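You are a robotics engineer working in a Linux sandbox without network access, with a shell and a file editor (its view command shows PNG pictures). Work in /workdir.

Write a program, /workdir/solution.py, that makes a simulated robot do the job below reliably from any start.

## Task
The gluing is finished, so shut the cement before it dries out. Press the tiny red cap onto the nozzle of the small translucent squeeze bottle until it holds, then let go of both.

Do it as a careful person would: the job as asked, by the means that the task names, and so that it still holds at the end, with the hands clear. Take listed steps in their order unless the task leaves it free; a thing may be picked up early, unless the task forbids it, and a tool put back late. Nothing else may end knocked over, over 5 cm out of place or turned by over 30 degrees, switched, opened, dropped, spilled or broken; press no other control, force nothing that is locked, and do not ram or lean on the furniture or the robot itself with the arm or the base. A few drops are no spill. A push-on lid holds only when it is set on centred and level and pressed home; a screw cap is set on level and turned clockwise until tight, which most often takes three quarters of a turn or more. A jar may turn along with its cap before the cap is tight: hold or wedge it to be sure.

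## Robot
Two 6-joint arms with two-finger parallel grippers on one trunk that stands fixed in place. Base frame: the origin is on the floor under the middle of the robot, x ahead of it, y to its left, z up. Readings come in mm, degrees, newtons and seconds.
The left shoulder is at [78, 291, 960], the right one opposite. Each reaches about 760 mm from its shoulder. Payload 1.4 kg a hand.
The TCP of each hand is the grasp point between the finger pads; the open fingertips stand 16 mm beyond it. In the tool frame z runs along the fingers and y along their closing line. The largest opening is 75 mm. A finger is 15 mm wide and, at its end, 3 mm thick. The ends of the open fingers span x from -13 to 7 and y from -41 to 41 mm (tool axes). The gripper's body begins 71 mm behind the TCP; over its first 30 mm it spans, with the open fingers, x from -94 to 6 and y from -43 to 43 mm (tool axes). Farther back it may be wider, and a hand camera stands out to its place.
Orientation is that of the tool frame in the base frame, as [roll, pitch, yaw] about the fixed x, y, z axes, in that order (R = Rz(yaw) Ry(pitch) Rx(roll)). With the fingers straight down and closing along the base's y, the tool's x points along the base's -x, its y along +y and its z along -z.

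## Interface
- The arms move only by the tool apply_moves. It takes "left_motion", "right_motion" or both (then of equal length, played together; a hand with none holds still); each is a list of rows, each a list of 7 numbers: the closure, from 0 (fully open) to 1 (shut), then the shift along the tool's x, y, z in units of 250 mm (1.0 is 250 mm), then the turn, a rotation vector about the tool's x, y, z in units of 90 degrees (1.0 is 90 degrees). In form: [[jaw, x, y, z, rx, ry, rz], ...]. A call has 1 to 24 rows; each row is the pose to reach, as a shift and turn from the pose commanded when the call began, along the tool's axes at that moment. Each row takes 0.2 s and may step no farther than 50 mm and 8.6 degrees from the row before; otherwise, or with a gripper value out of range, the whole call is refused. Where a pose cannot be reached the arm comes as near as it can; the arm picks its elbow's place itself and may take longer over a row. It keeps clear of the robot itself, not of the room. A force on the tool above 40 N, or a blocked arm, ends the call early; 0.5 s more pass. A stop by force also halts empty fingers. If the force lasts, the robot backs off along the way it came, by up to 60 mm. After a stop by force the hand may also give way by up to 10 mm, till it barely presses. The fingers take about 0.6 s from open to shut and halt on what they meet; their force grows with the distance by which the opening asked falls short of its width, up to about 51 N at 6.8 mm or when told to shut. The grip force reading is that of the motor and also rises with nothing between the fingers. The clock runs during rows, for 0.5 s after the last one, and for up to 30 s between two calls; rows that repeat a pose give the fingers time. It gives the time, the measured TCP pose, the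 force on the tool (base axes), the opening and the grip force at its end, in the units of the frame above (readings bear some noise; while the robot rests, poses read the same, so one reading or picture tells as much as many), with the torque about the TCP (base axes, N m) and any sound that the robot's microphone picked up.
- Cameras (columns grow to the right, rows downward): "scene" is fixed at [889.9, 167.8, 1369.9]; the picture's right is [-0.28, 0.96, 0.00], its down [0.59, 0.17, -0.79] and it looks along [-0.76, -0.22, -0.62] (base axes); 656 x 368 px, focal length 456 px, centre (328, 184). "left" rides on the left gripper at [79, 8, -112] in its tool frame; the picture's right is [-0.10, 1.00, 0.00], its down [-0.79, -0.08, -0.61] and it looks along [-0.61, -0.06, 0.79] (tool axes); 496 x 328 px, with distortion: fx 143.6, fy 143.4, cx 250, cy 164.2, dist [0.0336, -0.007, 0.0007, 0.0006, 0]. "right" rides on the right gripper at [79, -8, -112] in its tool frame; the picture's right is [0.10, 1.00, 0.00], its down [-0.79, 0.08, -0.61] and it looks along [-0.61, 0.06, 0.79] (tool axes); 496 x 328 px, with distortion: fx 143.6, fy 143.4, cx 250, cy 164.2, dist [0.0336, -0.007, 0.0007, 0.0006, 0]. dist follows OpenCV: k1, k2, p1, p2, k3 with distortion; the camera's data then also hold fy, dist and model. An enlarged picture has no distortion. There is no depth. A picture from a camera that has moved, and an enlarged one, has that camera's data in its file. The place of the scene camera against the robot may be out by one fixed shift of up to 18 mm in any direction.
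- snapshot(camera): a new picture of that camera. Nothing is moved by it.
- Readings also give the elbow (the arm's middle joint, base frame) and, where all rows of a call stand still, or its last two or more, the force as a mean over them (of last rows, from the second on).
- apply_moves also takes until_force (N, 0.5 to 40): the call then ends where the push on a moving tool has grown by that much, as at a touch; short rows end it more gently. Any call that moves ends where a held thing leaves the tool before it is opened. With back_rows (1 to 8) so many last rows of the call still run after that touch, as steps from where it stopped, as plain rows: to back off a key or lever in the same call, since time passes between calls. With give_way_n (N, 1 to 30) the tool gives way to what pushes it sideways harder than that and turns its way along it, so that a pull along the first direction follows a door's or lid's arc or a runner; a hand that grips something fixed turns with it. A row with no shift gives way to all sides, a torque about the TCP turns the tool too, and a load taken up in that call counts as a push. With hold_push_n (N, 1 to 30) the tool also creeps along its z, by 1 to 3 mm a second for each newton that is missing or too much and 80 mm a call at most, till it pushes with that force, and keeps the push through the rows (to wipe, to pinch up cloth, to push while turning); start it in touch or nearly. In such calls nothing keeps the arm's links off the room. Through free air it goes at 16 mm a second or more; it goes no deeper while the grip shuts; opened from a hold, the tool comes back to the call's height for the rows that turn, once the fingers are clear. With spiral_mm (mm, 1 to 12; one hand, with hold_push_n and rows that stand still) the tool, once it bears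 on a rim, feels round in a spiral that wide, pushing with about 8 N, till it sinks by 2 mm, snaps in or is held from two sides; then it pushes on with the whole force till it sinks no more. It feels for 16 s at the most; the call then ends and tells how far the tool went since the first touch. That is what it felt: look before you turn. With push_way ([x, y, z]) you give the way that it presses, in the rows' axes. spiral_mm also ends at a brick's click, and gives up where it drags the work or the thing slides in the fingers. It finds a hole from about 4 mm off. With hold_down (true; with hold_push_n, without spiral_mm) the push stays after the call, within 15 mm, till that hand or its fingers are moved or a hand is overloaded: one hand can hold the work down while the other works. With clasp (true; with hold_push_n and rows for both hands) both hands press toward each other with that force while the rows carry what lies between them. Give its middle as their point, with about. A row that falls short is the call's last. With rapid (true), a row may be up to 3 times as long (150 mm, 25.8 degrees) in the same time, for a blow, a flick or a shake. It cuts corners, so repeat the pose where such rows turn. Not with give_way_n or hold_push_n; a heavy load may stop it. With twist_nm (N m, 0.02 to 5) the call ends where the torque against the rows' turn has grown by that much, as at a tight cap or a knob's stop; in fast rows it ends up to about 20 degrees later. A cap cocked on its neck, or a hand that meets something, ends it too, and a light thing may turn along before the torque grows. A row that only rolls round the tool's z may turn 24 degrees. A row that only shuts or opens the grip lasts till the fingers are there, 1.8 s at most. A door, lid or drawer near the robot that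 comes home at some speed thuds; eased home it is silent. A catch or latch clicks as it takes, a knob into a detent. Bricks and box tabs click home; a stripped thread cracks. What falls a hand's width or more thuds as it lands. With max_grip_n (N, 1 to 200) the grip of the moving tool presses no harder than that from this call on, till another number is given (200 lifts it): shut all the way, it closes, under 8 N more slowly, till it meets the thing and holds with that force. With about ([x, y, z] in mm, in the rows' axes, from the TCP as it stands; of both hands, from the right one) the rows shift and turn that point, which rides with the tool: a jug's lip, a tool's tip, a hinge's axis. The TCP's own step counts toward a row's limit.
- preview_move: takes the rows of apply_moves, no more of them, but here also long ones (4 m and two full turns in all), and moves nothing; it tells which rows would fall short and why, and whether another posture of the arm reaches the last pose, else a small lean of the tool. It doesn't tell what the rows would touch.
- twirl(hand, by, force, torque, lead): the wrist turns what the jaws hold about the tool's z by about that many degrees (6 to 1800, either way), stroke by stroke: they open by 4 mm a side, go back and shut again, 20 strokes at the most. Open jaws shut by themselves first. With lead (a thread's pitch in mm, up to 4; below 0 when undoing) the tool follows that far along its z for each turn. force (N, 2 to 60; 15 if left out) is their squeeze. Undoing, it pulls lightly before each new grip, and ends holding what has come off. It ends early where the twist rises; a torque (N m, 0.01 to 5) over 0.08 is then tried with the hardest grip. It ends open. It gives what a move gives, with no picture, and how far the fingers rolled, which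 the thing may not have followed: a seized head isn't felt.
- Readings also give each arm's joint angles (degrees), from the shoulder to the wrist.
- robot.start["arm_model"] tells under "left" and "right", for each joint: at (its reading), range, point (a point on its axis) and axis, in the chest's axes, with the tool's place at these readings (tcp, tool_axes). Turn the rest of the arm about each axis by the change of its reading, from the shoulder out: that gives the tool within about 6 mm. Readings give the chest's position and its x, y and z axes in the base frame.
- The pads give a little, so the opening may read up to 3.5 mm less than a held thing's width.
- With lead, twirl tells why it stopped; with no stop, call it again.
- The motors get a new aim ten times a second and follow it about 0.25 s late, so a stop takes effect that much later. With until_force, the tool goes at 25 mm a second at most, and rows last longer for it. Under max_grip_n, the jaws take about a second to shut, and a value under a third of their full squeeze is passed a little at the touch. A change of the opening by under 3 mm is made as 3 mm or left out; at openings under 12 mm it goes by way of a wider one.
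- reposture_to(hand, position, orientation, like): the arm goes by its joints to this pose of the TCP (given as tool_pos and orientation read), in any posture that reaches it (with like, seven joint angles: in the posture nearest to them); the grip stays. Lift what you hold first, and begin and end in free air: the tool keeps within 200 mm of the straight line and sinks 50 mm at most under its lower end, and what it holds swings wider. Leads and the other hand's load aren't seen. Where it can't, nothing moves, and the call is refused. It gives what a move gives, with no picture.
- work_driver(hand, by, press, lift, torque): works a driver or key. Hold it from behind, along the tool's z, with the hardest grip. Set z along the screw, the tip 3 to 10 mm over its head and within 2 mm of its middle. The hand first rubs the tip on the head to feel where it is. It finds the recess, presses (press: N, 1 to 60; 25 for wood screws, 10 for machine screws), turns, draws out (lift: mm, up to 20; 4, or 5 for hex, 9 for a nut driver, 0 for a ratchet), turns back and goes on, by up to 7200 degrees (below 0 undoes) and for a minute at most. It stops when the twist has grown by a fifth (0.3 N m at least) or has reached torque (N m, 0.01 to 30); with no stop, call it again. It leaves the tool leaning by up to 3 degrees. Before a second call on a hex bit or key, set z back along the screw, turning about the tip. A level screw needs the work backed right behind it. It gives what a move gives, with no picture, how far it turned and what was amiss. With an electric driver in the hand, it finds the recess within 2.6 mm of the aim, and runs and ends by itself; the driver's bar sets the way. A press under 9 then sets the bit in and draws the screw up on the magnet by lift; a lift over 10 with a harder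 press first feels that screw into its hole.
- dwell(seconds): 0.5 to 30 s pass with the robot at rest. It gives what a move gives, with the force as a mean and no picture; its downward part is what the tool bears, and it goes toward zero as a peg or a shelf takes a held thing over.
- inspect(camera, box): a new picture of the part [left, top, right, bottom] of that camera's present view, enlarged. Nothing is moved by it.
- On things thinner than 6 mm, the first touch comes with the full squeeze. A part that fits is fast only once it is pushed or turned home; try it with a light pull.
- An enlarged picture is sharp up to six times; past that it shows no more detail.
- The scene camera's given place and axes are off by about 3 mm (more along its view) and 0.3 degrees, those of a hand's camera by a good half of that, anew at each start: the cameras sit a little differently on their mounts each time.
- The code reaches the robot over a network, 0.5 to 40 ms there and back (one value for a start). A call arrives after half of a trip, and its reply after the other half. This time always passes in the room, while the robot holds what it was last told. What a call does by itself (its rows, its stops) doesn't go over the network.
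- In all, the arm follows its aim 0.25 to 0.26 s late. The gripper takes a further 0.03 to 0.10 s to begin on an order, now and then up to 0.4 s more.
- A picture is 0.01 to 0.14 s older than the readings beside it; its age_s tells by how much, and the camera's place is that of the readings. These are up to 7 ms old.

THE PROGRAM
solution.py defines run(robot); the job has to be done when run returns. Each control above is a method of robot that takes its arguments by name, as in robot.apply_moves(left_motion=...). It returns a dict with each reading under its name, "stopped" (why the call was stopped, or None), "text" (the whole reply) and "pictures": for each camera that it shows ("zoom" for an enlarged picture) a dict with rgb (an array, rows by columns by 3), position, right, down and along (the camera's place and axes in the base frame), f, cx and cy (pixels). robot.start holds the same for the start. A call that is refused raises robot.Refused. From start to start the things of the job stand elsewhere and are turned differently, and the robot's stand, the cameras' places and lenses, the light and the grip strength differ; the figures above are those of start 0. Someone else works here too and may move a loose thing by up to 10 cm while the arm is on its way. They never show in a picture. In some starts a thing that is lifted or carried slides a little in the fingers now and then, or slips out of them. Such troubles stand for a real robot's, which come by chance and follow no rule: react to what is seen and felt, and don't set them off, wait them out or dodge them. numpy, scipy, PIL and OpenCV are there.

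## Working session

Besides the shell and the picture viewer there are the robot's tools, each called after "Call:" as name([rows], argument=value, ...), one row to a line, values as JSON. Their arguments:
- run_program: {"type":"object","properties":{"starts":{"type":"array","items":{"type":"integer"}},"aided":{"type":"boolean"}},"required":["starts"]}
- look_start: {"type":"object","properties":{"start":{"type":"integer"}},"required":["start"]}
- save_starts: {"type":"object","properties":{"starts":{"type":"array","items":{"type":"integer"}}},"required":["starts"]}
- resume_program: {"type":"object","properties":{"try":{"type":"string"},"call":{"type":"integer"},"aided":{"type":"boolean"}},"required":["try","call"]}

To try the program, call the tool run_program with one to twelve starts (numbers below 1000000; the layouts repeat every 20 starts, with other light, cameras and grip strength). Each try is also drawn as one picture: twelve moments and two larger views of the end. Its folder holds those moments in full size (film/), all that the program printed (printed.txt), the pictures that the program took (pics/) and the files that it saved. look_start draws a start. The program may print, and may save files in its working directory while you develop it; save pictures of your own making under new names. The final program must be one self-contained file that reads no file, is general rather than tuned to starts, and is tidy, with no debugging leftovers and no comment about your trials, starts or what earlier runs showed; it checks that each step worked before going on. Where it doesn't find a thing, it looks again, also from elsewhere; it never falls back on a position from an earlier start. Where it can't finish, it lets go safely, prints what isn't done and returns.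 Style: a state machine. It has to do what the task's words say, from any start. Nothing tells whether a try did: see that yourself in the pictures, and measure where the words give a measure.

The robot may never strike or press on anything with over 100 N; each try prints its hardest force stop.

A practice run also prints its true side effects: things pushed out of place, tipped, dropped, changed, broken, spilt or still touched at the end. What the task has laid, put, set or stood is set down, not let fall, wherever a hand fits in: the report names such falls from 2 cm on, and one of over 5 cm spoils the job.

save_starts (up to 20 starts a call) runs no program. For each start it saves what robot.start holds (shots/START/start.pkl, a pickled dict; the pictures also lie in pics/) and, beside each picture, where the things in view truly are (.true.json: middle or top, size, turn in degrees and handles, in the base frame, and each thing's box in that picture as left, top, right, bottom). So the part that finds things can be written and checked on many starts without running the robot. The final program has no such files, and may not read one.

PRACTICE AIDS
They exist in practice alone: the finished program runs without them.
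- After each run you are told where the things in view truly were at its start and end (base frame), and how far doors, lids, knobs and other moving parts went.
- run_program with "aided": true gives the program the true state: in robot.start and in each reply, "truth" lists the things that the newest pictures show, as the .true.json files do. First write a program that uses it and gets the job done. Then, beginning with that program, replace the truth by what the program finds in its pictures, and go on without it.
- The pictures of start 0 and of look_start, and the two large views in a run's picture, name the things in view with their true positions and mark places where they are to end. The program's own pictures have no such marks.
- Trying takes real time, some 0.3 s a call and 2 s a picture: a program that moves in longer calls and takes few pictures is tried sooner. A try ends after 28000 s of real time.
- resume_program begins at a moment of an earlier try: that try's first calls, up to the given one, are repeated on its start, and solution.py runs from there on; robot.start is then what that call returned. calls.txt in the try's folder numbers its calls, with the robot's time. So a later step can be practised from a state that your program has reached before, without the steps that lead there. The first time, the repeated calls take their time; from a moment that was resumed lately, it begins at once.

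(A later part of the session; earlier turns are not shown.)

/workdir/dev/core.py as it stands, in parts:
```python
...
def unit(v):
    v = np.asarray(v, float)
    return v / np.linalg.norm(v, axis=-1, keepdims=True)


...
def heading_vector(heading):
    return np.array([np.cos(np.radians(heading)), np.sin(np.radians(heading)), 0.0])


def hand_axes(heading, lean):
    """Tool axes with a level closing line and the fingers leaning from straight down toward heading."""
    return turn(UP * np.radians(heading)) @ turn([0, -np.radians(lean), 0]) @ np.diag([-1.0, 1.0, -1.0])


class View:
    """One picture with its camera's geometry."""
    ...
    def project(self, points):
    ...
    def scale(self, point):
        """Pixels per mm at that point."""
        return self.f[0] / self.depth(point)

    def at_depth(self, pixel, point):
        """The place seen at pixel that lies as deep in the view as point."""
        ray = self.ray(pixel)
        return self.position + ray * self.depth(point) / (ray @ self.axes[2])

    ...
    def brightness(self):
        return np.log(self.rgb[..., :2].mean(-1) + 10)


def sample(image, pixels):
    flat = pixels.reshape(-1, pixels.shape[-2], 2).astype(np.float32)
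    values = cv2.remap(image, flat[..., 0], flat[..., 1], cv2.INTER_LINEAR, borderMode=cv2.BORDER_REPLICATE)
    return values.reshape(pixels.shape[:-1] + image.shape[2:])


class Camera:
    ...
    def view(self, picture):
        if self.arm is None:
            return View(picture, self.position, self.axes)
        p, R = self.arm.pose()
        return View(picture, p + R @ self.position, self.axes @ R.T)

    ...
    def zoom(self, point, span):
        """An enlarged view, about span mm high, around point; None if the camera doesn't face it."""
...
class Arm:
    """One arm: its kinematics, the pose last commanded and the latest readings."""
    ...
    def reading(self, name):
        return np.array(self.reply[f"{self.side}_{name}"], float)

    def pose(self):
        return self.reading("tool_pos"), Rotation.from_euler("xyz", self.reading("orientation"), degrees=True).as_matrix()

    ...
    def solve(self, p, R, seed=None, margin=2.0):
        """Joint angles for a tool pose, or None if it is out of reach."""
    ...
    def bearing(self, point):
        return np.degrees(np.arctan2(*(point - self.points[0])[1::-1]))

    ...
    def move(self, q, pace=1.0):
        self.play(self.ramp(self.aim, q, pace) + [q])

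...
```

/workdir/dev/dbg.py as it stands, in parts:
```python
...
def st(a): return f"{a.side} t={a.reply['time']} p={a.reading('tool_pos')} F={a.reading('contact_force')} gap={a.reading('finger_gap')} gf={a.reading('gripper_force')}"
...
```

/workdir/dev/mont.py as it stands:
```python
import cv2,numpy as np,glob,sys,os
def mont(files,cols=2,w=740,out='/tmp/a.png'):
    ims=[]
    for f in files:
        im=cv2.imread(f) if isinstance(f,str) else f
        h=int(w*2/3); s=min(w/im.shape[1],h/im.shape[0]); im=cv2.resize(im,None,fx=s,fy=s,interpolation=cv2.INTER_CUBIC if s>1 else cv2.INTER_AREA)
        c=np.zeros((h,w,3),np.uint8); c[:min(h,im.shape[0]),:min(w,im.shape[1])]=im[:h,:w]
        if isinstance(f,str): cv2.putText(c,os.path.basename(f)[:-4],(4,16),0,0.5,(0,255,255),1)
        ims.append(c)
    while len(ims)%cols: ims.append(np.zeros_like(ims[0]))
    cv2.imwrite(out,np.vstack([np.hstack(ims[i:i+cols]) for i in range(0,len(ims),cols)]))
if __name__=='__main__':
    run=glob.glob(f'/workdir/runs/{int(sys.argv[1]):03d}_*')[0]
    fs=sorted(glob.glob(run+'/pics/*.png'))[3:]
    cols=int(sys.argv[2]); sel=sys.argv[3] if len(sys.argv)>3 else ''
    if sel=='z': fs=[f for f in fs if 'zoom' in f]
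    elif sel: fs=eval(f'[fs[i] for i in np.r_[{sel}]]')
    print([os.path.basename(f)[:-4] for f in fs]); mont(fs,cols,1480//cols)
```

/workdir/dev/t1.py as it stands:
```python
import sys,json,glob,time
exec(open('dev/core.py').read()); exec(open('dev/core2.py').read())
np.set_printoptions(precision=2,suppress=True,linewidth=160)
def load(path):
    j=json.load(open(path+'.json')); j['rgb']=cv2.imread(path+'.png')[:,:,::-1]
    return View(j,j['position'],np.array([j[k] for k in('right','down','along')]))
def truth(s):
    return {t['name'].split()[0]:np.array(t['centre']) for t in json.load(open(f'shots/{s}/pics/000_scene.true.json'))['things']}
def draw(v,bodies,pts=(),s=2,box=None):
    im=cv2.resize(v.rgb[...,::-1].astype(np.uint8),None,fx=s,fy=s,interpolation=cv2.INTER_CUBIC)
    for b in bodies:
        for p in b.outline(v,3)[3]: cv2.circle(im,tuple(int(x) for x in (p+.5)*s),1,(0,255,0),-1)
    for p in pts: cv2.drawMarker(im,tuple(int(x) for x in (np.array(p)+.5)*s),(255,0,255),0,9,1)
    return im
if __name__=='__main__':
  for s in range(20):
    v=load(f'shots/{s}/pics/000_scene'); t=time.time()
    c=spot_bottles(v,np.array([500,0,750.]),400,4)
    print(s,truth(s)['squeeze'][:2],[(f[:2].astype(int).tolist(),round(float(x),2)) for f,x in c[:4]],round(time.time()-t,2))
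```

Call:
run_program(starts=[9], aided=true)

```text
start 9: the program ran to its end; ended at 98 s after 75 calls; force stops 0; side effects: none; picture: runs/014_start9/film.png
truly, at the start (base frame, mm): squeeze bottle of plastic cement middle [613.0, 101.0, 791.0], turned 117.0 degrees; square yellow-rimmed tray middle [504.0, 310.0, 760.0], turned -42.0 degrees; red cap of the cement bottle middle [608.0, -85.0, 756.0], turned -45.0 degrees
truly, at the end (base frame, mm): squeeze bottle of plastic cement middle [613.0, 101.0, 791.0], turned 117.0 degrees; red cap of the cement bottle middle [608.0, -85.0, 756.0], turned -45.0 degrees; cone peg middle [729.0, -42.0, 752.0], turned -165.0 degrees; cone peg middle [732.0, -17.0, 752.0], turned -25.0 degrees; cone peg middle [743.0, -33.0, 752.0], turned -155.0 degrees; cone peg middle [747.0, -48.0, 752.0], turned 15.0 degrees; cone peg middle [742.0, -6.0, 752.0], turned 55.0 degrees; cone peg middle [752.0, -65.0, 752.0], turned 115.0 degrees; cone peg middle [757.0, -28.0, 752.0], turned 35.0 degrees; plain-headed moulding middle [723.0, 55.0, 754.0], turned -20.0 degrees; cone peg middle [775.0, -55.0, 752.0], turned -95.0 degrees; cone peg middle [769.0, -20.0, 752.0], turned 155.0 degrees; small moulding middle [679.0, 114.0, 752.0], turned -45.0 degrees; small moulding middle [701.0, 111.0, 752.0], turned 5.0 degrees; clear cement dish middle [797.0, 30.0, 753.0], turned -45.0 degrees; cone peg middle [852.0, -29.0, 752.0], turned 95.0 degrees
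truly, parts that move: thumb key of the lighter slides from 0 (shut) to 5 (open) mm: -0 at the start, -0 to -0 on the way, -0 at the end
35 35.9 [(23.0, 29.3, 1.2), (19.0, 27.5, 1.4), (15.0, 27.2, 3.4), (11.0, 26.8, 5.4), (7.0, 26.4, 6.9)] [-0.1   0.2  -0.03]
50 50.4 [(32.0, 39.6, 2.9), (28.0, 35.5, 1.3), (24.0, 31.4, 2.8), (20.0, 29.9, 4.2), (16.0, 29.5, 6.5)] [-0.1   0.21 -0.01]
56 57.2 [(30.0, 35.8, 1.7), (26.0, 31.5, 2.2), (22.0, 30.9, 4.1), (18.0, 30.2, 5.7), (14.0, 29.9, 6.6)] [-0.07  0.2   0.  ]
62 61.9 [(45.0, 49.3, 2.1), (41.0, 44.3, 3.3), (37.0, 39.6, 1.5), (33.0, 36.5, 3.4), (29.0, 36.1, 6.3)] [-0.34  0.63 -0.11]
70 70.0 [(67.0, 71.7, 2.6), (63.0, 66.9, 1.7), (59.0, 63.2, 2.6), (55.0, 60.4, 4.5), (51.0, 59.9, 7.7)] [-0.42  0.92  0.  ]
```

```bash
cd /workdir; cat > dev/t3.py <<'EOF'
exec(open('dev/t1.py').read().split("if __name__")[0])
import pickle
d,p,R=pickle.load(open('runs/014_start9/side.pkl','rb')); v=View.__new__(View); v.__dict__=d
v.rgb=(v.rgb/255)**.6*255
im=draw(v,[],s=3)
for x in range(-100,121,20):
  for z in range(-200,21,20):
    q=((v.project(p+R@[x,0,z])+.5)*3).astype(int); cv2.circle(im,tuple(map(int,q)),2,(0,255,0) if x and z else (0,0,255),-1)
q=((v.project(p+R@[79,-8,-112])+.5)*3).astype(int); cv2.circle(im,tuple(map(int,q)),6,(255,0,255),-1)
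cv2.imwrite('/tmp/a.png',im[::-1,::-1])
EOF
python3 dev/t3.py
```

```text
(no output)
```

View /tmp/a.png

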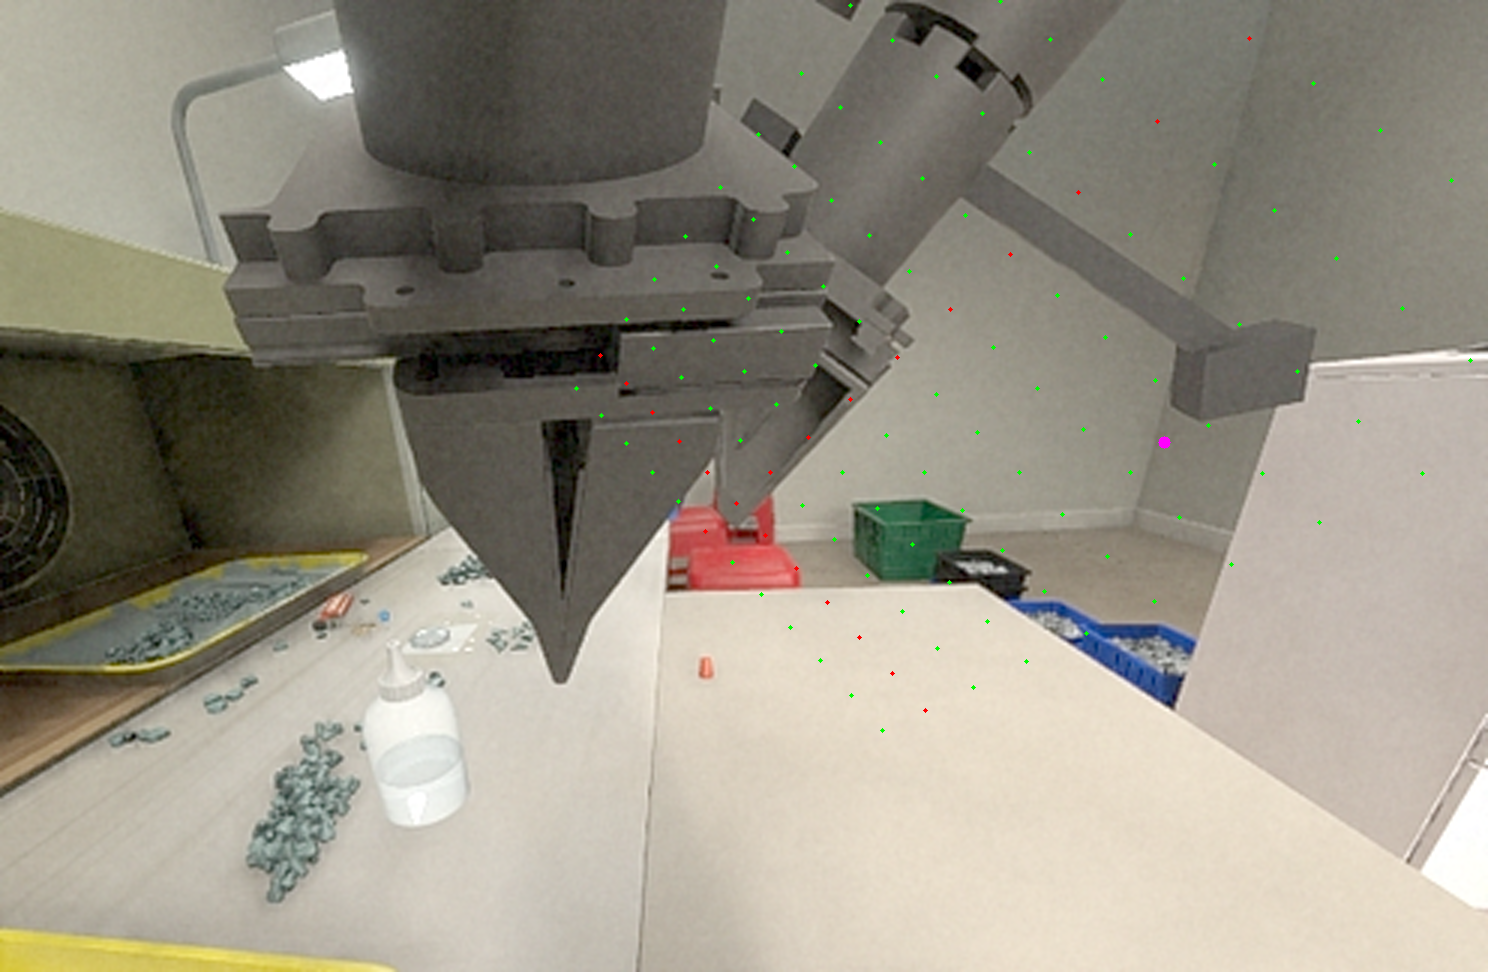

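```bash
cd /workdir; cat > dev/fake.py <<'EOF'
import pickle
class Fake:
    def __init__(s,n): s.start=pickle.load(open(f'shots/{n}/start.pkl','rb'))
EOF
cat > dev/t3.py <<'EOF'
exec(open('dev/t1.py').read().split("if __name__")[0]); exec(open('dev/fake.py').read())
A=Arm(Fake(9),'right'); print(A.limits.T, A.points, A.home)
for z in (769,850,890):
  for lean in (-20,0,10,20,30,35,40,45,50,55,60,70):
    R=hand_axes(30,lean); q=A.home; best=None; lo=None
    for r in range(250,800,5):
        q2=A.solve(A.points[0]*[1,1,0]+heading_vector(30)*r+[0,0,z],R,q,margin=4)
        if q2 is not None: q=q2; best=r; lo=lo or r
    print(z,lean,lo,best,q)
for s in range(20):
    S=Fake(s).start; print(s,S['chest position'],S['right_tool_pos'],S['left_tool_pos'],Arm(Fake(s),'right').points[0])
EOF
python3 dev/t3.py
```

```text
[[-148.  -88.    2.  -88.    2. -118.]
 [ 173.  118.  175.   88.  178.  118.]] [[  60.1 -300.1  919.1]
 [  77.  -289.4  960. ]
 [ 144.5 -247.  1211.7]
 [ 357.4 -113.  1230.8]
 [ 391.6  -91.6 1157.3]
 [ 358.4 -112.1 1121.5]] [32.17 17.58 81.83 79.91 89.52 32.1 ]
769 -20 250 395 [30.   73.16 43.6  83.23 90.   -0.  ]
769 0 250 490 [30.   84.08 14.67 81.24 90.   -0.  ]
769 10 250 530 [30.   79.16 23.79 67.05 90.   -0.  ]
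769 20 250 570 [30.   76.83 29.28 53.88 90.   -0.  ]
769 30 250 615 [30.   80.85 23.58 45.56 90.   -0.  ]
769 35 250 635 [30.   81.39 24.29 39.31 90.   -0.  ]
769 40 250 655 [30.   83.15 22.92 33.92 89.99 -0.  ]
769 45 265 675 [30.   88.1  15.39 31.5  89.99 -0.  ]
769 50 280 690 [30.   85.26 24.11 20.62 89.99 -0.  ]
769 55 295 705 [30.   86.27 25.32 13.4  89.99 -0.  ]
769 60 315 720 [30.   89.55 22.15  8.29 89.99 -0.  ]
769 70 420 740 [30.   91.93 25.27 -7.2  89.99 -0.  ]
850 -20 250 355 [30.   53.6  62.96 83.43 90.   -0.  ]
850 0 250 470 [30.  67.1 30.4 82.5 90.  -0. ]
850 10 250 515 [30.   70.05 23.62 76.32 90.   -0.  ]
850 20 250 560 [30.   73.32 17.84 68.83 90.   -0.  ]
850 30 250 600 [30.   69.39 28.19 52.41 90.   -0.  ]
850 35 250 625 [30.   74.34 20.12 50.53 89.99 -0.  ]
850 40 250 645 [30.   73.84 23.35 42.79 89.99 -0.  ]
850 45 250 665 [30.   74.86 23.89 36.24 89.99 -0.  ]
850 50 250 685 [30.   77.49 21.52 30.98 89.99 -0.  ]
850 55 275 700 [30.   75.94 27.88 21.17 89.99 -0.  ]
850 60 300 720 [30.   83.15 16.8  20.03 89.99 -0.  ]
850 70 335 745 [30.   83.71 23.56  2.72 89.99 -0.  ]
890 -20 250 320 [30.   42.18 74.14 83.67 90.   -0.  ]
890 0 250 450 [30.   57.81 39.2  82.98 90.   -0.  ]
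890 10 250 500 [30.   62.99 28.32 78.68 90.   -0.  ]
890 20 250 545 [30.   64.61 25.94 69.44 90.   -0.  ]
890 30 250 590 [30.   66.02 25.66 58.31 90.   -0.  ]
890 35 250 615 [30.   71.17 17.23 56.59 89.99 -0.  ]
890 40 250 635 [30.   69.01 23.84 47.14 89.99 -0.  ]
890 45 250 655 [30.   69.06 26.36 39.58 89.99 -0.  ]
890 50 250 675 [30.   70.34 26.76 32.9  89.99 -0.  ]
890 55 250 695 [30.   73.04 24.62 27.33 89.99 -0.  ]
890 60 260 710 [30.   72.48 29.3  18.22 89.99 -0.  ]
890 70 320 740 [30.   76.81 28.47  4.71 89.99 -0.  ]
0 [-0.2, -0.1, 959.9] [306.3, -128.8, 989.3] [286.8, 169.7, 989.3] [  59.92 -300.08  919.  ]
1 [-0.2, -0.2, 960.0] [303.4, -136.1, 989.5] [257.1, 86.5, 989.0] [  59.92 -300.18  919.1 ]
2 [-0.0, 0.0, 960.0] [296.0, -155.4, 989.5] [309.9, 124.6, 990.5] [  60.12 -299.98  919.1 ]
3 [0.2, 0.0, 959.9] [291.2, -157.4, 989.0] [294.2, 154.8, 989.7] [  60.32 -299.98  919.  ]
4 [0.0, -0.0, 960.0] [315.3, -108.9, 989.6] [306.8, 124.6, 990.4] [  60.12 -299.98  919.1 ]
5 [-0.1, -0.1, 960.2] [302.7, -138.1, 989.5] [313.1, 113.3, 990.1] [  60.02 -300.08  919.3 ]
6 [-0.0, -0.0, 959.9] [297.1, -148.7, 1018.3] [262.8, 71.7, 990.0] [  60. -300.  919.]
7 [0.0, 0.1, 960.0] [308.9, -125.4, 989.3] [251.9, 103.6, 1030.2] [  60.12 -299.88  919.1 ]
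8 [0.0, 0.0, 959.8] [260.8, -82.6, 990.1] [244.2, 120.3, 1031.5] [  60.  -300.   918.9]
9 [0.1, -0.1, 960.0] [314.8, -110.2, 990.3] [286.4, 170.2, 1017.5] [  60.1 -300.1  919.1]
10 [0.1, 0.0, 959.9] [291.3, -163.7, 1016.2] [308.5, 133.0, 989.4] [  60.1 -300.   919. ]
11 [0.1, 0.0, 959.9] [292.0, -156.2, 988.8] [261.7, 73.8, 989.8] [  60.22 -299.98  919.  ]
12 [0.0, -0.1, 960.0] [297.8, -148.2, 989.0] [314.6, 113.7, 989.8] [  60.12 -300.08  919.1 ]
13 [-0.3, 0.2, 960.1] [279.5, -180.7, 1026.3] [266.2, 64.2, 989.5] [  59.7 -299.8  919.2]
14 [0.1, -0.1, 959.9] [290.4, -164.8, 989.3] [263.9, 66.9, 990.1] [  60.22 -300.08  919.  ]
15 [0.0, -0.2, 960.0] [278.8, -182.4, 1011.8] [260.7, 84.7, 1027.5] [  60.  -300.2  919.1]
16 [0.0, 0.0, 960.1] [308.5, -129.2, 989.8] [314.7, 109.9, 989.7] [  60.12 -299.98  919.2 ]
17 [-0.0, 0.0, 960.1] [263.0, -75.1, 989.5] [303.9, 136.6, 990.0] [  60.12 -299.98  919.2 ]
18 [0.1, -0.1, 960.0] [262.6, -74.6, 989.4] [334.3, 210.1, 989.5] [  60.1 -300.1  919.1]
19 [0.0, 0.1, 959.8] [278.2, -183.3, 1027.1] [266.0, 55.4, 1014.1] [  60.  -299.9  918.9]
```

```bash
cd /workdir; cat > dev/t3.py <<'EOF'
exec(open('dev/t1.py').read().split("if __name__")[0]); exec(open('dev/fake.py').read())
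ims=[]
for s in range(20):
  for side in ('right',):
    F=Fake(s); A=Arm(F,side); v=A.camera.view(A.camera.first); p,R=A.pose()
    tips=v.project(p+np.array([[6,-39,14],[6,39,14]])@R.T)
    im=draw(v,[],tips,s=4); c=(tips.mean(0)*4).astype(int)
    ims.append(im[c[1]-40:c[1]+120,c[0]-190:c[0]+190])
    print(s,A.camera.position,A.camera.axes[2]*100,v.f,v.centre,A.reading('finger_gap'))
cv2.imwrite('/tmp/a.png',np.vstack([np.hstack(ims[i:i+4]) for i in range(0,20,4)]))
EOF
python3 dev/t3.py
```

```text
0 [  77.86   -7.18 -112.17] [-60.74   5.91  79.22] [143.6 143.4] [249.5 163.7] 74.9
1 [  80.23   -7.54 -112.42] [-60.99   6.07  79.02] [143.6 143.4] [249.5 163.7] 74.9
2 [  79.85   -8.17 -112.25] [-60.95   5.88  79.05] [143.6 143.4] [249.5 163.7] 75.1
3 [  78.21   -7.93 -112.42] [-60.97   5.99  79.04] [143.6 143.4] [249.5 163.7] 75.0
4 [  79.63   -6.92 -112.18] [-60.91   5.91  79.09] [143.6 143.4] [249.5 163.7] 74.9
5 [  80.23   -8.44 -111.96] [-60.98   5.88  79.03] [143.6 143.4] [249.5 163.7] 74.9
6 [  77.63   -8.25 -112.41] [-60.95   5.92  79.05] [143.6 143.4] [249.5 163.7] 75.1
7 [  79.63   -7.12 -112.44] [-60.82   6.07  79.15] [143.6 143.4] [249.5 163.7] 75.0
8 [  79.55   -7.93 -112.36] [-60.91   5.97  79.08] [143.6 143.4] [249.5 163.7] 75.0
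9 [  78.63   -8.59 -112.34] [-60.93   5.94  79.07] [143.6 143.4] [249.5 163.7] 75.0
10 [  80.18   -8.1  -112.46] [-60.78   6.12  79.17] [143.6 143.4] [249.5 163.7] 75.1
11 [  80.02   -6.9  -112.42] [-60.99   5.9   79.02] [143.6 143.4] [249.5 163.7] 75.1
12 [  79.42   -8.54 -112.23] [-60.84   6.06  79.14] [143.6 143.4] [249.5 163.7] 75.0
13 [  79.     -6.47 -112.21] [-60.8    6.05  79.16] [143.6 143.4] [249.5 163.7] 75.1
14 [  79.5    -8.92 -112.3 ] [-60.93   5.86  79.08] [143.6 143.4] [249.5 163.7] 75.0
15 [  79.98   -7.55 -112.41] [-60.89   5.97  79.09] [143.6 143.4] [249.5 163.7] 75.2
16 [  79.75   -7.71 -112.39] [-61.02   5.98  79.  ] [143.6 143.4] [249.5 163.7] 75.1
17 [  78.44   -7.82 -112.16] [-61.13   5.85  78.92] [143.6 143.4] [249.5 163.7] 75.0
18 [  79.14   -8.43 -112.33] [-60.99   5.94  79.03] [143.6 143.4] [249.5 163.7] 75.1
19 [  78.91   -8.87 -112.41] [-60.88   5.91  79.11] [143.6 143.4] [249.5 163.7] 75.0
```

View /tmp/a.png

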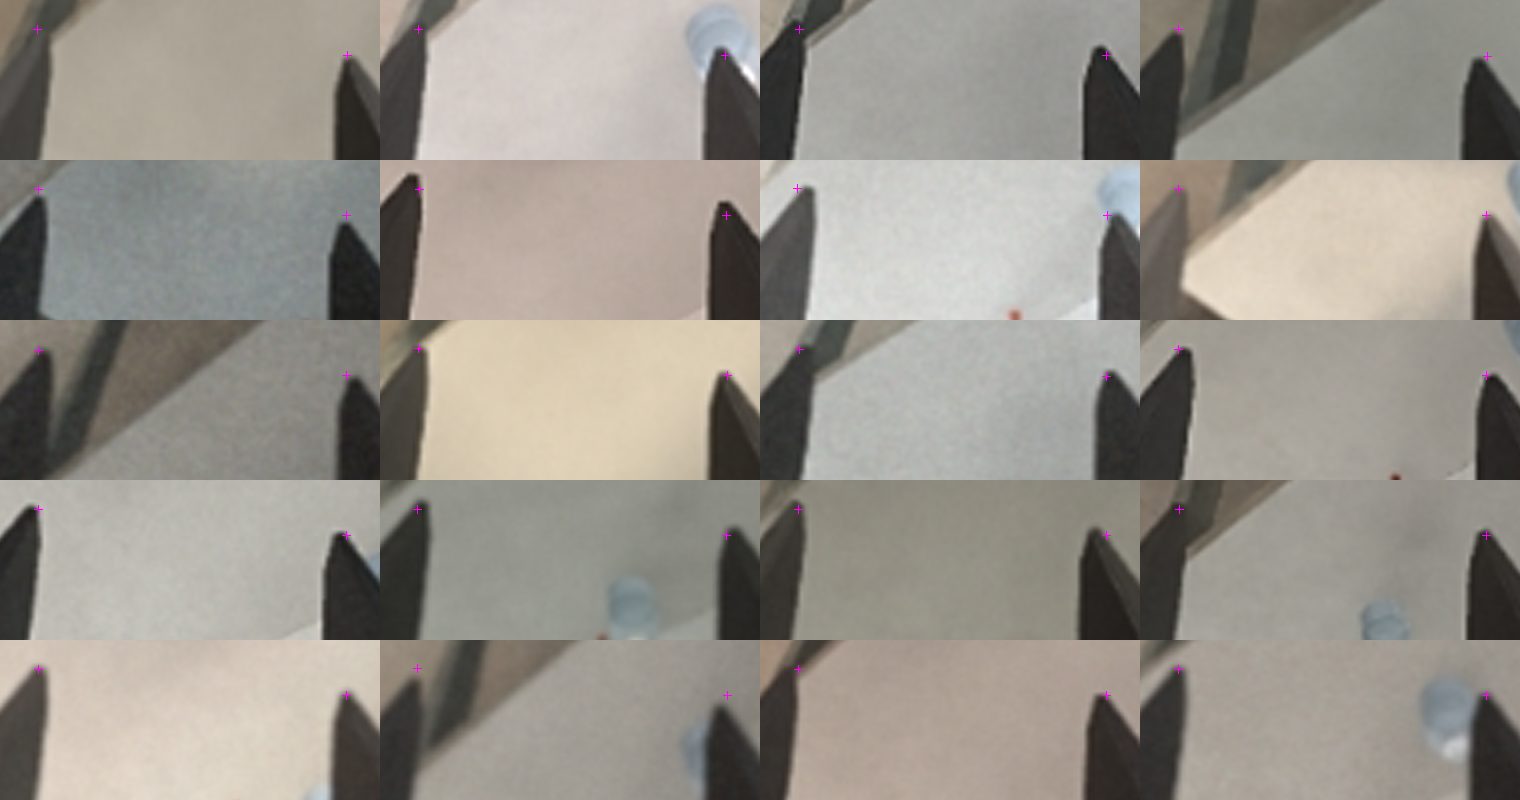

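```bash
cd /workdir
cat > dev/e11.py <<'EOF'
def run(robot):
    T={t['name'].split()[0]:np.array(t['centre'])*[1,1,0]+[0,0,750] for t in robot.start['truth'] if 'cement' in t['name']}
    cap=T.get('red',np.array([580,-50,750.]))
    A=Arm(robot,'right'); B=Arm(robot,'left'); out=[]
    for W,O,s in((A,B,1),(B,A,-1)):
        O.move(O.solve(np.array([260,300*s,1000.]),hand_axes(0,0)))
        h=W.bearing(cap); W.move(W.solve(cap-170*heading_vector(h)+[0,0,150],hand_axes(h,20)))
        p,R=W.pose(); v=W.camera.zoom(p+R@[6,0,5],75); d=dict(v.__dict__); d['rgb']=v.rgb.astype(np.uint8); out.append((d,p,R,W.reading('finger_gap')))
    pickle.dump(out,open('f.pkl','wb'))
EOF
cat dev/core.py dev/core2.py dev/dbg.py dev/e11.py > solution.py
```

```text
(no output)
```

Call:
run_program(starts=[0,4,5,8,13,17], aided=true)

```text
start 0: the program ran to its end; ended at 8 s after 6 calls; force stops 0; side effects: none; picture: runs/015_start0/film.png
truly, at the start (base frame, mm): squeeze bottle of plastic cement middle [337.0, 43.0, 791.0], turned 175.0 degrees; square yellow-rimmed tray middle [469.0, 346.0, 760.0], turned -42.0 degrees; red cap of the cement bottle middle [573.0, -49.0, 756.0], turned -45.0 degrees
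truly, at the end (base frame, mm): squeeze bottle of plastic cement middle [337.0, 43.0, 791.0], turned 175.0 degrees; red cap of the cement bottle middle [573.0, -49.0, 756.0], turned -45.0 degrees; cone peg middle [697.0, 19.0, 752.0], turned -25.0 degrees; cone peg middle [707.0, 2.0, 752.0], turned -155.0 degrees; cone peg middle [722.0, 8.0, 752.0], turned 35.0 degrees; square yellow-rimmed tray middle [469.0, 346.0, 760.0], turned -42.0 degrees; clear cement dish middle [762.0, 66.0, 753.0], turned -45.0 degrees

start 4: the program ran to its end; ended at 9 s after 6 calls; force stops 0; side effects: none; picture: runs/015_start4/film.png
truly, at the start (base frame, mm): squeeze bottle of plastic cement middle [342.0, 26.0, 791.0], turned -171.0 degrees; square yellow-rimmed tray middle [433.0, 381.0, 760.0], turned -42.0 degrees; plain-headed moulding middle [653.0, 126.0, 754.0], turned -20.0 degrees
truly, at the end (base frame, mm): squeeze bottle of plastic cement middle [342.0, 26.0, 791.0], turned -171.0 degrees; red cap of the cement bottle middle [537.0, -14.0, 756.0], turned -45.0 degrees; cone peg middle [659.0, 29.0, 752.0], turned -165.0 degrees; cone peg middle [662.0, 54.0, 752.0], turned -25.0 degrees; plain-headed moulding middle [653.0, 126.0, 754.0], turned -20.0 degrees; cone peg middle [672.0, 38.0, 752.0], turned -155.0 degrees; cone peg middle [676.0, 23.0, 752.0], turned 15.0 degrees; cone peg middle [686.0, 43.0, 752.0], turned 35.0 degrees; cone peg middle [691.0, 27.0, 752.0], turned 70.0 degrees; clear cement dish middle [726.0, 101.0, 753.0], turned -45.0 degrees; square yellow-rimmed tray middle [433.0, 381.0, 760.0], turned -42.0 degrees; black-headed moulding middle [803.0, -70.0, 754.0], turned 155.0 degrees; black-headed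 moulding middle [805.0, -90.0, 754.0], turned -165.0 degrees; black-headed moulding middle [816.0, -109.0, 754.0], turned -115.0 degrees

start 5: the program ran to its end; ended at 9 s after 6 calls; force stops 0; side effects: none; picture: runs/015_start5/film.png
truly, at the start (base frame, mm): squeeze bottle of plastic cement middle [368.0, 53.0, 791.0], turned -22.0 degrees; square yellow-rimmed tray middle [469.0, 275.0, 760.0], turned -42.0 degrees
truly, at the end (base frame, mm): squeeze bottle of plastic cement middle [368.0, 53.0, 791.0], turned -22.0 degrees; square yellow-rimmed tray middle [469.0, 275.0, 760.0], turned -42.0 degrees; red cap of the cement bottle middle [573.0, -120.0, 756.0], turned -45.0 degrees; cone peg middle [697.0, -52.0, 752.0], turned -25.0 degrees; cone peg middle [694.0, -77.0, 752.0], turned -165.0 degrees; cone peg middle [706.0, -41.0, 752.0], turned 55.0 degrees; cone peg middle [707.0, -68.0, 752.0], turned -155.0 degrees; cone peg middle [724.0, -42.0, 752.0], turned -75.0 degrees; cone peg middle [712.0, -83.0, 752.0], turned 15.0 degrees; cone peg middle [722.0, -63.0, 752.0], turned 35.0 degrees; cone peg middle [734.0, -55.0, 752.0], turned 155.0 degrees; cone peg middle [726.0, -79.0, 752.0], turned 70.0 degrees; cone peg middle [716.0, -100.0, 752.0], turned 115.0 degrees; clear cement dish middle [762.0, -5.0, 753.0], turned -45.0 degrees; cone peg middle [739.0, -90.0, 752.0], turned -95.0 degrees; mobile phone middle [612.0, 429.0, 754.0], turned 23.0 degrees

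start 8: the program ran to its end; ended at 9 s after 6 calls; force stops 0; side effects: none; picture: runs/015_start8/film.png
truly, at the start (base frame, mm): squeeze bottle of plastic cement middle [639.0, 30.0, 791.0], turned 175.0 degrees; red cap of the cement bottle middle [643.0, -49.0, 756.0], turned -45.0 degrees
truly, at the end (base frame, mm): squeeze bottle of plastic cement middle [639.0, 30.0, 791.0], turned 175.0 degrees; red cap of the cement bottle middle [643.0, -49.0, 756.0], turned -45.0 degrees; plain-headed moulding middle [759.0, 90.0, 754.0], turned -20.0 degrees; cone peg middle [768.0, 18.0, 752.0], turned -25.0 degrees; cone peg middle [765.0, -7.0, 752.0], turned -165.0 degrees; cone peg middle [777.0, 30.0, 752.0], turned 55.0 degrees; cone peg middle [778.0, 2.0, 752.0], turned -155.0 degrees; cone peg middle [783.0, -13.0, 752.0], turned 15.0 degrees; cone peg middle [795.0, 28.0, 752.0], turned -75.0 degrees; cone peg middle [792.0, 7.0, 752.0], turned 35.0 degrees; square yellow-rimmed tray middle [540.0, 346.0, 760.0], turned -42.0 degrees; cone peg middle [787.0, -29.0, 752.0], turned 115.0 degrees; cone peg middle [797.0, -8.0, 752.0], turned 70.0 degrees; cone peg middle [805.0, 16.0, 752.0], turned 155.0 degrees; cone peg middle [810.0, -20.0, 752.0], turned -95.0 degrees; clear cement dish middle [832.0, 66.0, 753.0], turned -45.0 degrees

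start 13: the program ran to its end; ended at 9 s after 6 calls; force stops 0; side effects: none; picture: runs/015_start13/film.png
truly, at the start (base frame, mm): squeeze bottle of plastic cement middle [513.0, -103.0, 791.0], turned -153.0 degrees; square yellow-rimmed tray middle [469.0, 275.0, 760.0], turned -42.0 degrees; red cap of the cement bottle middle [573.0, -120.0, 756.0], turned -45.0 degrees
truly, at the end (base frame, mm): squeeze bottle of plastic cement middle [513.0, -103.0, 791.0], turned -153.0 degrees; red cap of the cement bottle middle [573.0, -120.0, 756.0], turned -45.0 degrees; cone peg middle [697.0, -52.0, 752.0], turned -25.0 degrees; cone peg middle [706.0, -41.0, 752.0], turned 55.0 degrees; cone peg middle [707.0, -69.0, 752.0], turned -155.0 degrees; cone peg middle [724.0, -42.0, 752.0], turned -75.0 degrees; square yellow-rimmed tray middle [469.0, 275.0, 760.0], turned -42.0 degrees; cone peg middle [722.0, -63.0, 752.0], turned 35.0 degrees; cone peg middle [734.0, -55.0, 752.0], turned 155.0 degrees; clear cement dish middle [762.0, -5.0, 753.0], turned -45.0 degrees

start 17: the program ran to its end; ended at 9 s after 6 calls; force stops 0; side effects: none; picture: runs/015_start17/film.png
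truly, at the start (base frame, mm): squeeze bottle of plastic cement middle [423.0, 38.0, 791.0], turned -136.0 degrees; square yellow-rimmed tray middle [469.0, 417.0, 760.0], turned -42.0 degrees
truly, at the end (base frame, mm): squeeze bottle of plastic cement middle [423.0, 38.0, 791.0], turned -136.0 degrees; red cap of the cement bottle middle [573.0, 21.0, 756.0], turned -45.0 degrees; plain-headed moulding middle [688.0, 161.0, 754.0], turned -20.0 degrees; square yellow-rimmed tray middle [469.0, 417.0, 760.0], turned -42.0 degrees
```

```bash
cd /workdir; cat > dev/t4.py <<'EOF'
exec(open('dev/t1.py').read().split("if __name__")[0])
import pickle
from mont import mont
D=[]
for f in sorted(glob.glob('runs/015_*/f.pkl')):
    for d,p,R,g in pickle.load(open(f,'rb')):
        v=View.__new__(View); v.__dict__=d; v.rgb=v.rgb.astype(np.float32); D.append((v,p,R,g))
if __name__=='__main__':
  mont([draw(v,[],v.project(p+np.array([[6,-39,14],[6,39,14]])@R.T),s=1) for v,p,R,g in D],4,370)
EOF
python3 dev/t4.py
```

```text
(no output)
```

View /tmp/a.png

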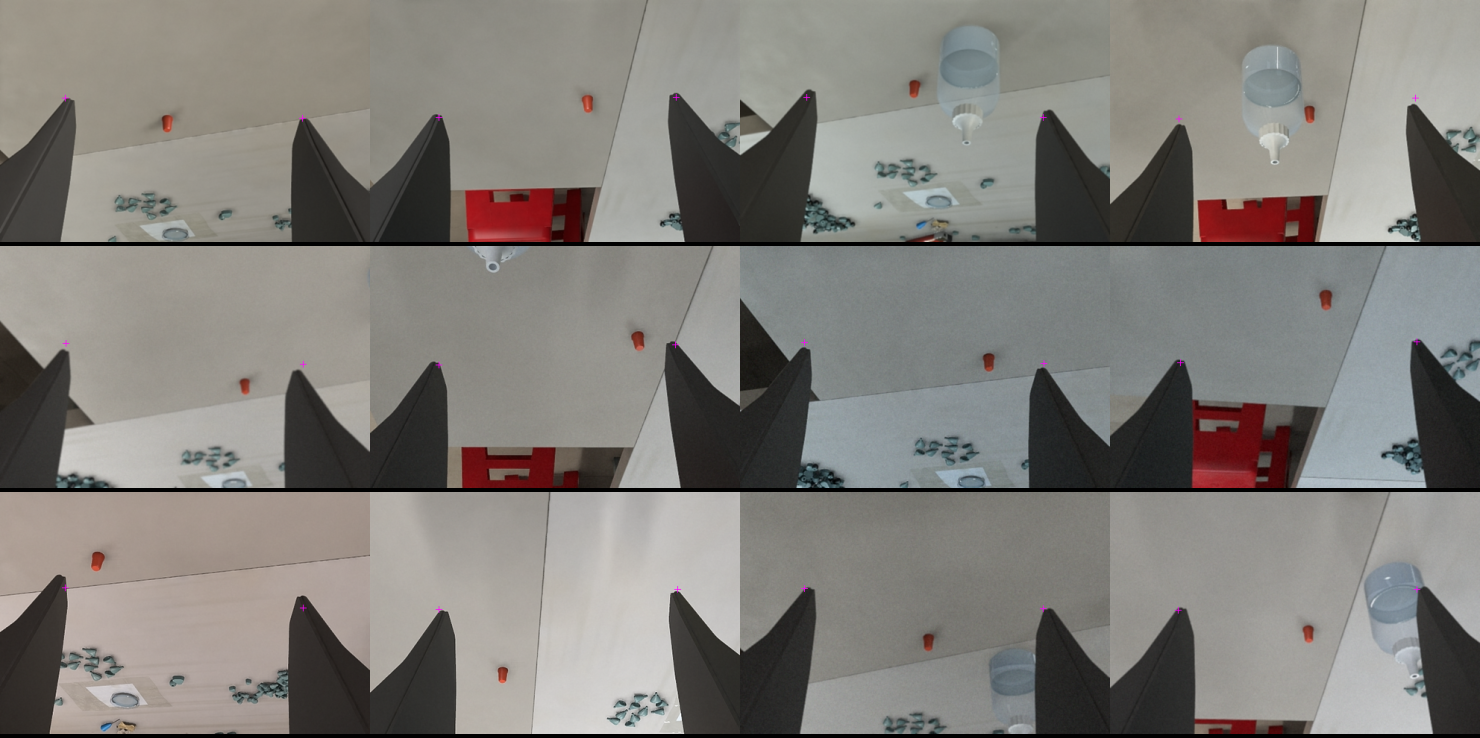

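```bash
cd /workdir; cat > dev/t5.py <<'EOF'
exec(open('dev/t4.py').read().split("if __name__=='__main__':\n  mont")[0])
# outline model of one finger (y>0), tool axes
FINGER=np.array([[7,50.0,-6],[7,41.0,11.5],[7,39.6,14],[7,38.5,14],[7,37.5,13.5],[-3.2,37.5,16.4],[-22,37.5,0]])
def model(F,step=.7):
    P=np.vstack([a+(b-a)*((np.arange(n)+.5)/n)[:,None] for a,b in zip(F,F[1:]) for n in [max(1,int(np.linalg.norm(b-a)/step))]])
    return P
def fit(v,p,R,F):
    P=model(F); b=cv2.GaussianBlur(v.brightness(),(0,0),.8); off=np.zeros(3)
    pts=np.vstack([P,P*[1,-1,1]])@R.T+p; n=len(P)
    def geo(off):
        px=v.project(pts+off); t=np.vstack([np.gradient(px[:n],axis=0),np.gradient(px[n:],axis=0)]); nr=unit(t@[[0,1],[-1,0]])
        for s in (slice(0,n),slice(n,None)): nr[s]*=np.sign(((px[s]-px[s].mean(0))*nr[s]).sum())
        return px,nr
    px,nr=geo(off); sc=v.scale(p)
    t=np.arange(-6*sc,6*sc,1.); sh=np.stack(np.meshgrid(t,t),-1).reshape(-1,1,2)
    S=np.clip((sample(b,px+sh+2*nr)-sample(b,px+sh-2*nr))/.3,-1,1).mean(1)
    c=pts.mean(0); off=v.at_depth(v.project(c)+sh[S.argmax(),0],c)-c
    for w in (5,3,3):
        px,nr=geo(off); st=np.arange(-w-3,w+3.1,.25)
        g=gaussian_filter1d(sample(v.rgb.mean(-1),px[:,None]+st[None,:,None]*nr[:,None]),4,axis=1,order=1)[:,12:-12]
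        d=st[12:-12][g.argmax(1)]; J=np.stack([((v.project(pts+off+e)-px)*nr).sum(1) for e in np.eye(3)],1)
        x=np.zeros(3)
        for s in (2,1,.7):
            W=1/(1+((d-J@x)/s)**2)**2; x=np.linalg.solve(J.T@(J*W[:,None]),J.T@(W*d))
        off=off+x
    return off,(d-J@x)/sc,S.max(),v.project(pts+off)
res=[];offs=[];ims=[]
for i,(v,p,R,g) in enumerate(D):
    off,r,s,px=fit(v,p,R,FINGER); res.append(r.reshape(2,-1)); o=R.T@off; o[1]*=1-2*(i%2); offs.append(o); print(o,round(s,2),np.abs(r).mean().round(2),g)
    im=draw(v,[],s=3)
    for q in px: cv2.circle(im,tuple(int(x) for x in (q+.5)*3),1,(0,255,0),-1)
    if i<3: ims+=[cv2.getRectSubPix(im,(400,400),tuple(map(float,px[s_].mean(0)*3))) for s_ in (slice(0,len(px)//2),slice(len(px)//2,None))]
print('mean',np.mean(offs,0),np.std(offs,0))
r=np.median(np.vstack(res),0); print(np.c_[model(FINGER),r][::3])
cv2.imwrite('/tmp/a.png',np.vstack([np.hstack(ims[0::2]),np.hstack(ims[1::2])]))
EOF
python3 dev/t5.py
```

```text
[-0.86  1.22 -0.6 ] 0.67 0.3 74.9
[ 0.51  0.48 -1.82] 0.59 0.34 74.9
[ 1.89  1.25 -1.27] 0.58 0.34 75.1
[-2.79  0.66 -0.67] 0.64 0.3 75.1
[-3.12 -0.98 -1.19] 0.63 0.36 75.0
[ 0.74  1.27 -1.48] 0.6 0.31 75.0
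[-2.1   0.01 -1.58] 0.65 0.33 74.9
[ 0.05  0.07 -1.94] 0.49 0.37 74.9
[ 3.08 -1.43 -0.56] 0.43 0.33 74.9
[-4.69 -0.07 -1.21] 0.51 0.38 74.9
[ 0.18  1.72 -2.12] 0.59 0.32 75.0
[ 0.34 -1.7  -2.93] 0.44 0.36 75.0
mean [-0.56  0.21 -1.45] [2.14 1.07 0.67]
[[  7.    49.84  -5.69  -0.09]
 [  7.    48.88  -3.81  -0.18]
 [  7.    47.91  -1.94  -0.13]
 [  7.    46.95  -0.06  -0.04]
 [  7.    45.98   1.81  -0.04]
 [  7.    45.02   3.69  -0.15]
 [  7.    44.05   5.56   0.01]
 [  7.    43.09   7.44  -0.28]
 [  7.    42.12   9.31  -0.72]
 [  7.    41.16  11.19  -0.45]
 [  7.    40.12  13.06   0.01]
 [  7.    38.    13.75   0.34]
 [  5.3   37.5   13.98   0.54]
 [  3.26  37.5   14.56   0.4 ]
 [  1.22  37.5   15.14   0.23]
 [ -0.82  37.5   15.72   0.07]
 [ -2.86  37.5   16.3   -0.07]
 [ -4.54  37.5   15.23   0.09]
 [ -6.15  37.5   13.82   0.08]
 [ -7.77  37.5   12.42   0.04]
 [ -9.38  37.5   11.01  -0.03]
 [-10.99  37.5    9.61  -0.11]
 [-12.6   37.5    8.2   -0.14]
 [-14.21  37.5    6.79  -0.19]
 [-15.82  37.5    5.39  -0.27]
 [-17.43  37.5    3.98  -0.33]
 [-19.05  37.5    2.58  -0.43]
 [-20.66  37.5    1.17  -0.55]]
```

View /tmp/a.png

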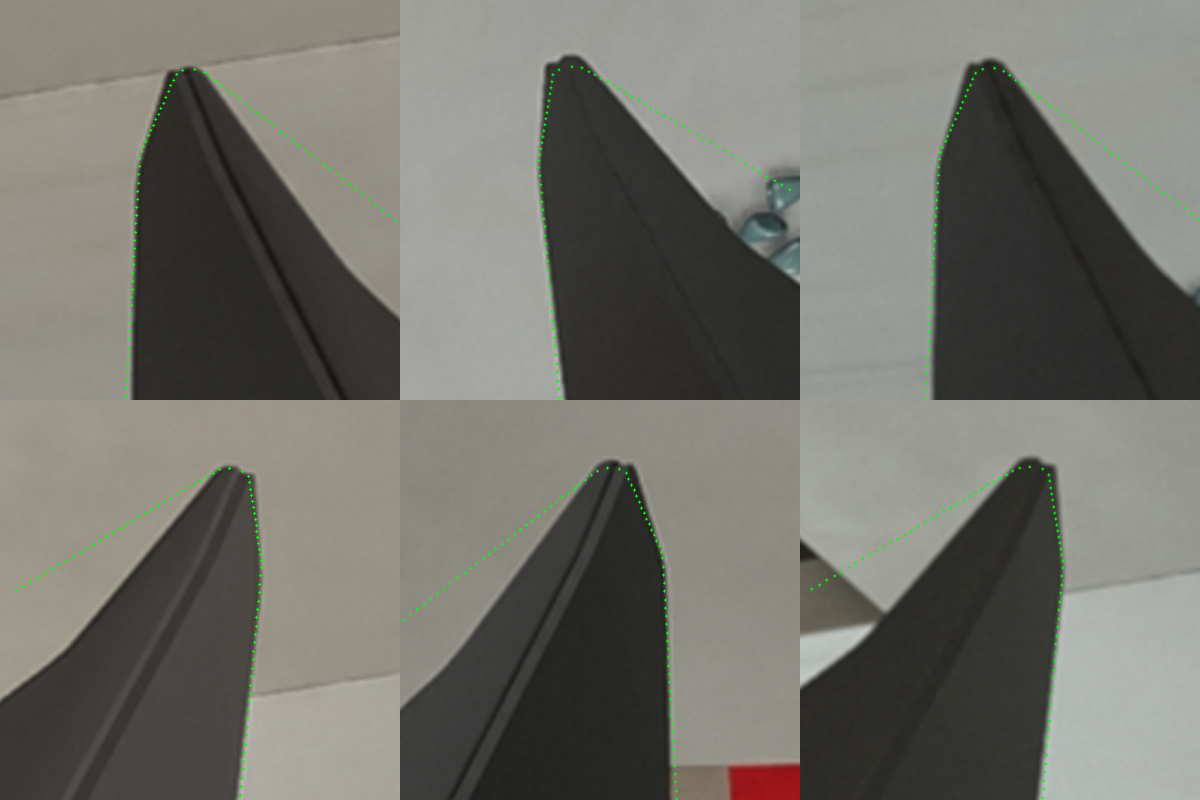

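```bash
cd /workdir; python3 - <<'EOF'
s=open('dev/t5.py').read()
s=s.replace("FINGER=np.array([[7,50.0,-6],[7,41.0,11.5],[7,39.6,14],[7,38.5,14],[7,37.5,13.5],[-3.2,37.5,16.4],[-22,37.5,0]])",
"FINGER=np.array(eval(sys.argv[1]),float)")
s=s.replace("print(np.c_[model(FINGER),r][::3])","print(np.c_[model(FINGER),r][::4])")
open('dev/t5.py','w').write(s)
EOF
python3 dev/t5.py "[[0,46.5,0],[6.5,40.2,14],[7,39.2,14.3],[7,37.5,14],[-3.2,37.5,16.4],[-24,37.5,1]]"
```

```text
[ 0.04  1.24 -0.74] 0.86 0.29 74.9
[ 1.92  0.49 -1.5 ] 0.58 0.32 74.9
[0.94 0.39 1.57] 0.56 0.37 75.1
[-2.16  0.7  -0.82] 0.93 0.3 75.1
[-2.51 -0.92 -1.31] 0.81 0.32 75.0
[ 1.74  1.29 -1.46] 0.62 0.31 75.0
[-1.6   0.06 -1.74] 0.78 0.3 74.9
[-0.58 -0.71  0.77] 0.64 0.32 74.9
[ 2.3  -2.35  3.36] 0.54 0.32 74.9
[-1.72  0.01  0.53] 0.83 0.31 74.9
[ 1.05  1.73 -2.03] 0.62 0.31 75.0
[-0.66 -2.7   0.74] 0.55 0.32 75.0
mean [-0.1  -0.06 -0.22] [1.61 1.33 1.56]
[[  0.14  46.36   0.3    0.54]
 [  1.27  45.27   2.74   0.4 ]
 [  2.4   44.17   5.17   0.22]
 [  3.53  43.08   7.61   0.12]
 [  4.66  41.98  10.04  -0.01]
 [  5.79  40.88  12.48  -0.25]
 [  7.    38.78  14.23  -0.41]
 [  5.18  37.5   14.43   0.36]
 [  2.26  37.5   15.11   0.19]
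 [ -0.65  37.5   15.8    0.04]
 [ -3.49  37.5   16.19  -0.05]
 [ -5.8   37.5   14.47   0.22]
 [ -8.11  37.5   12.76   0.09]
 [-10.42  37.5   11.05  -0.03]
 [-12.73  37.5    9.34  -0.14]
 [-15.04  37.5    7.63  -0.29]
 [-17.36  37.5    5.92  -0.41]
 [-19.67  37.5    4.21  -0.52]
 [-21.98  37.5    2.5   -0.68]]
```

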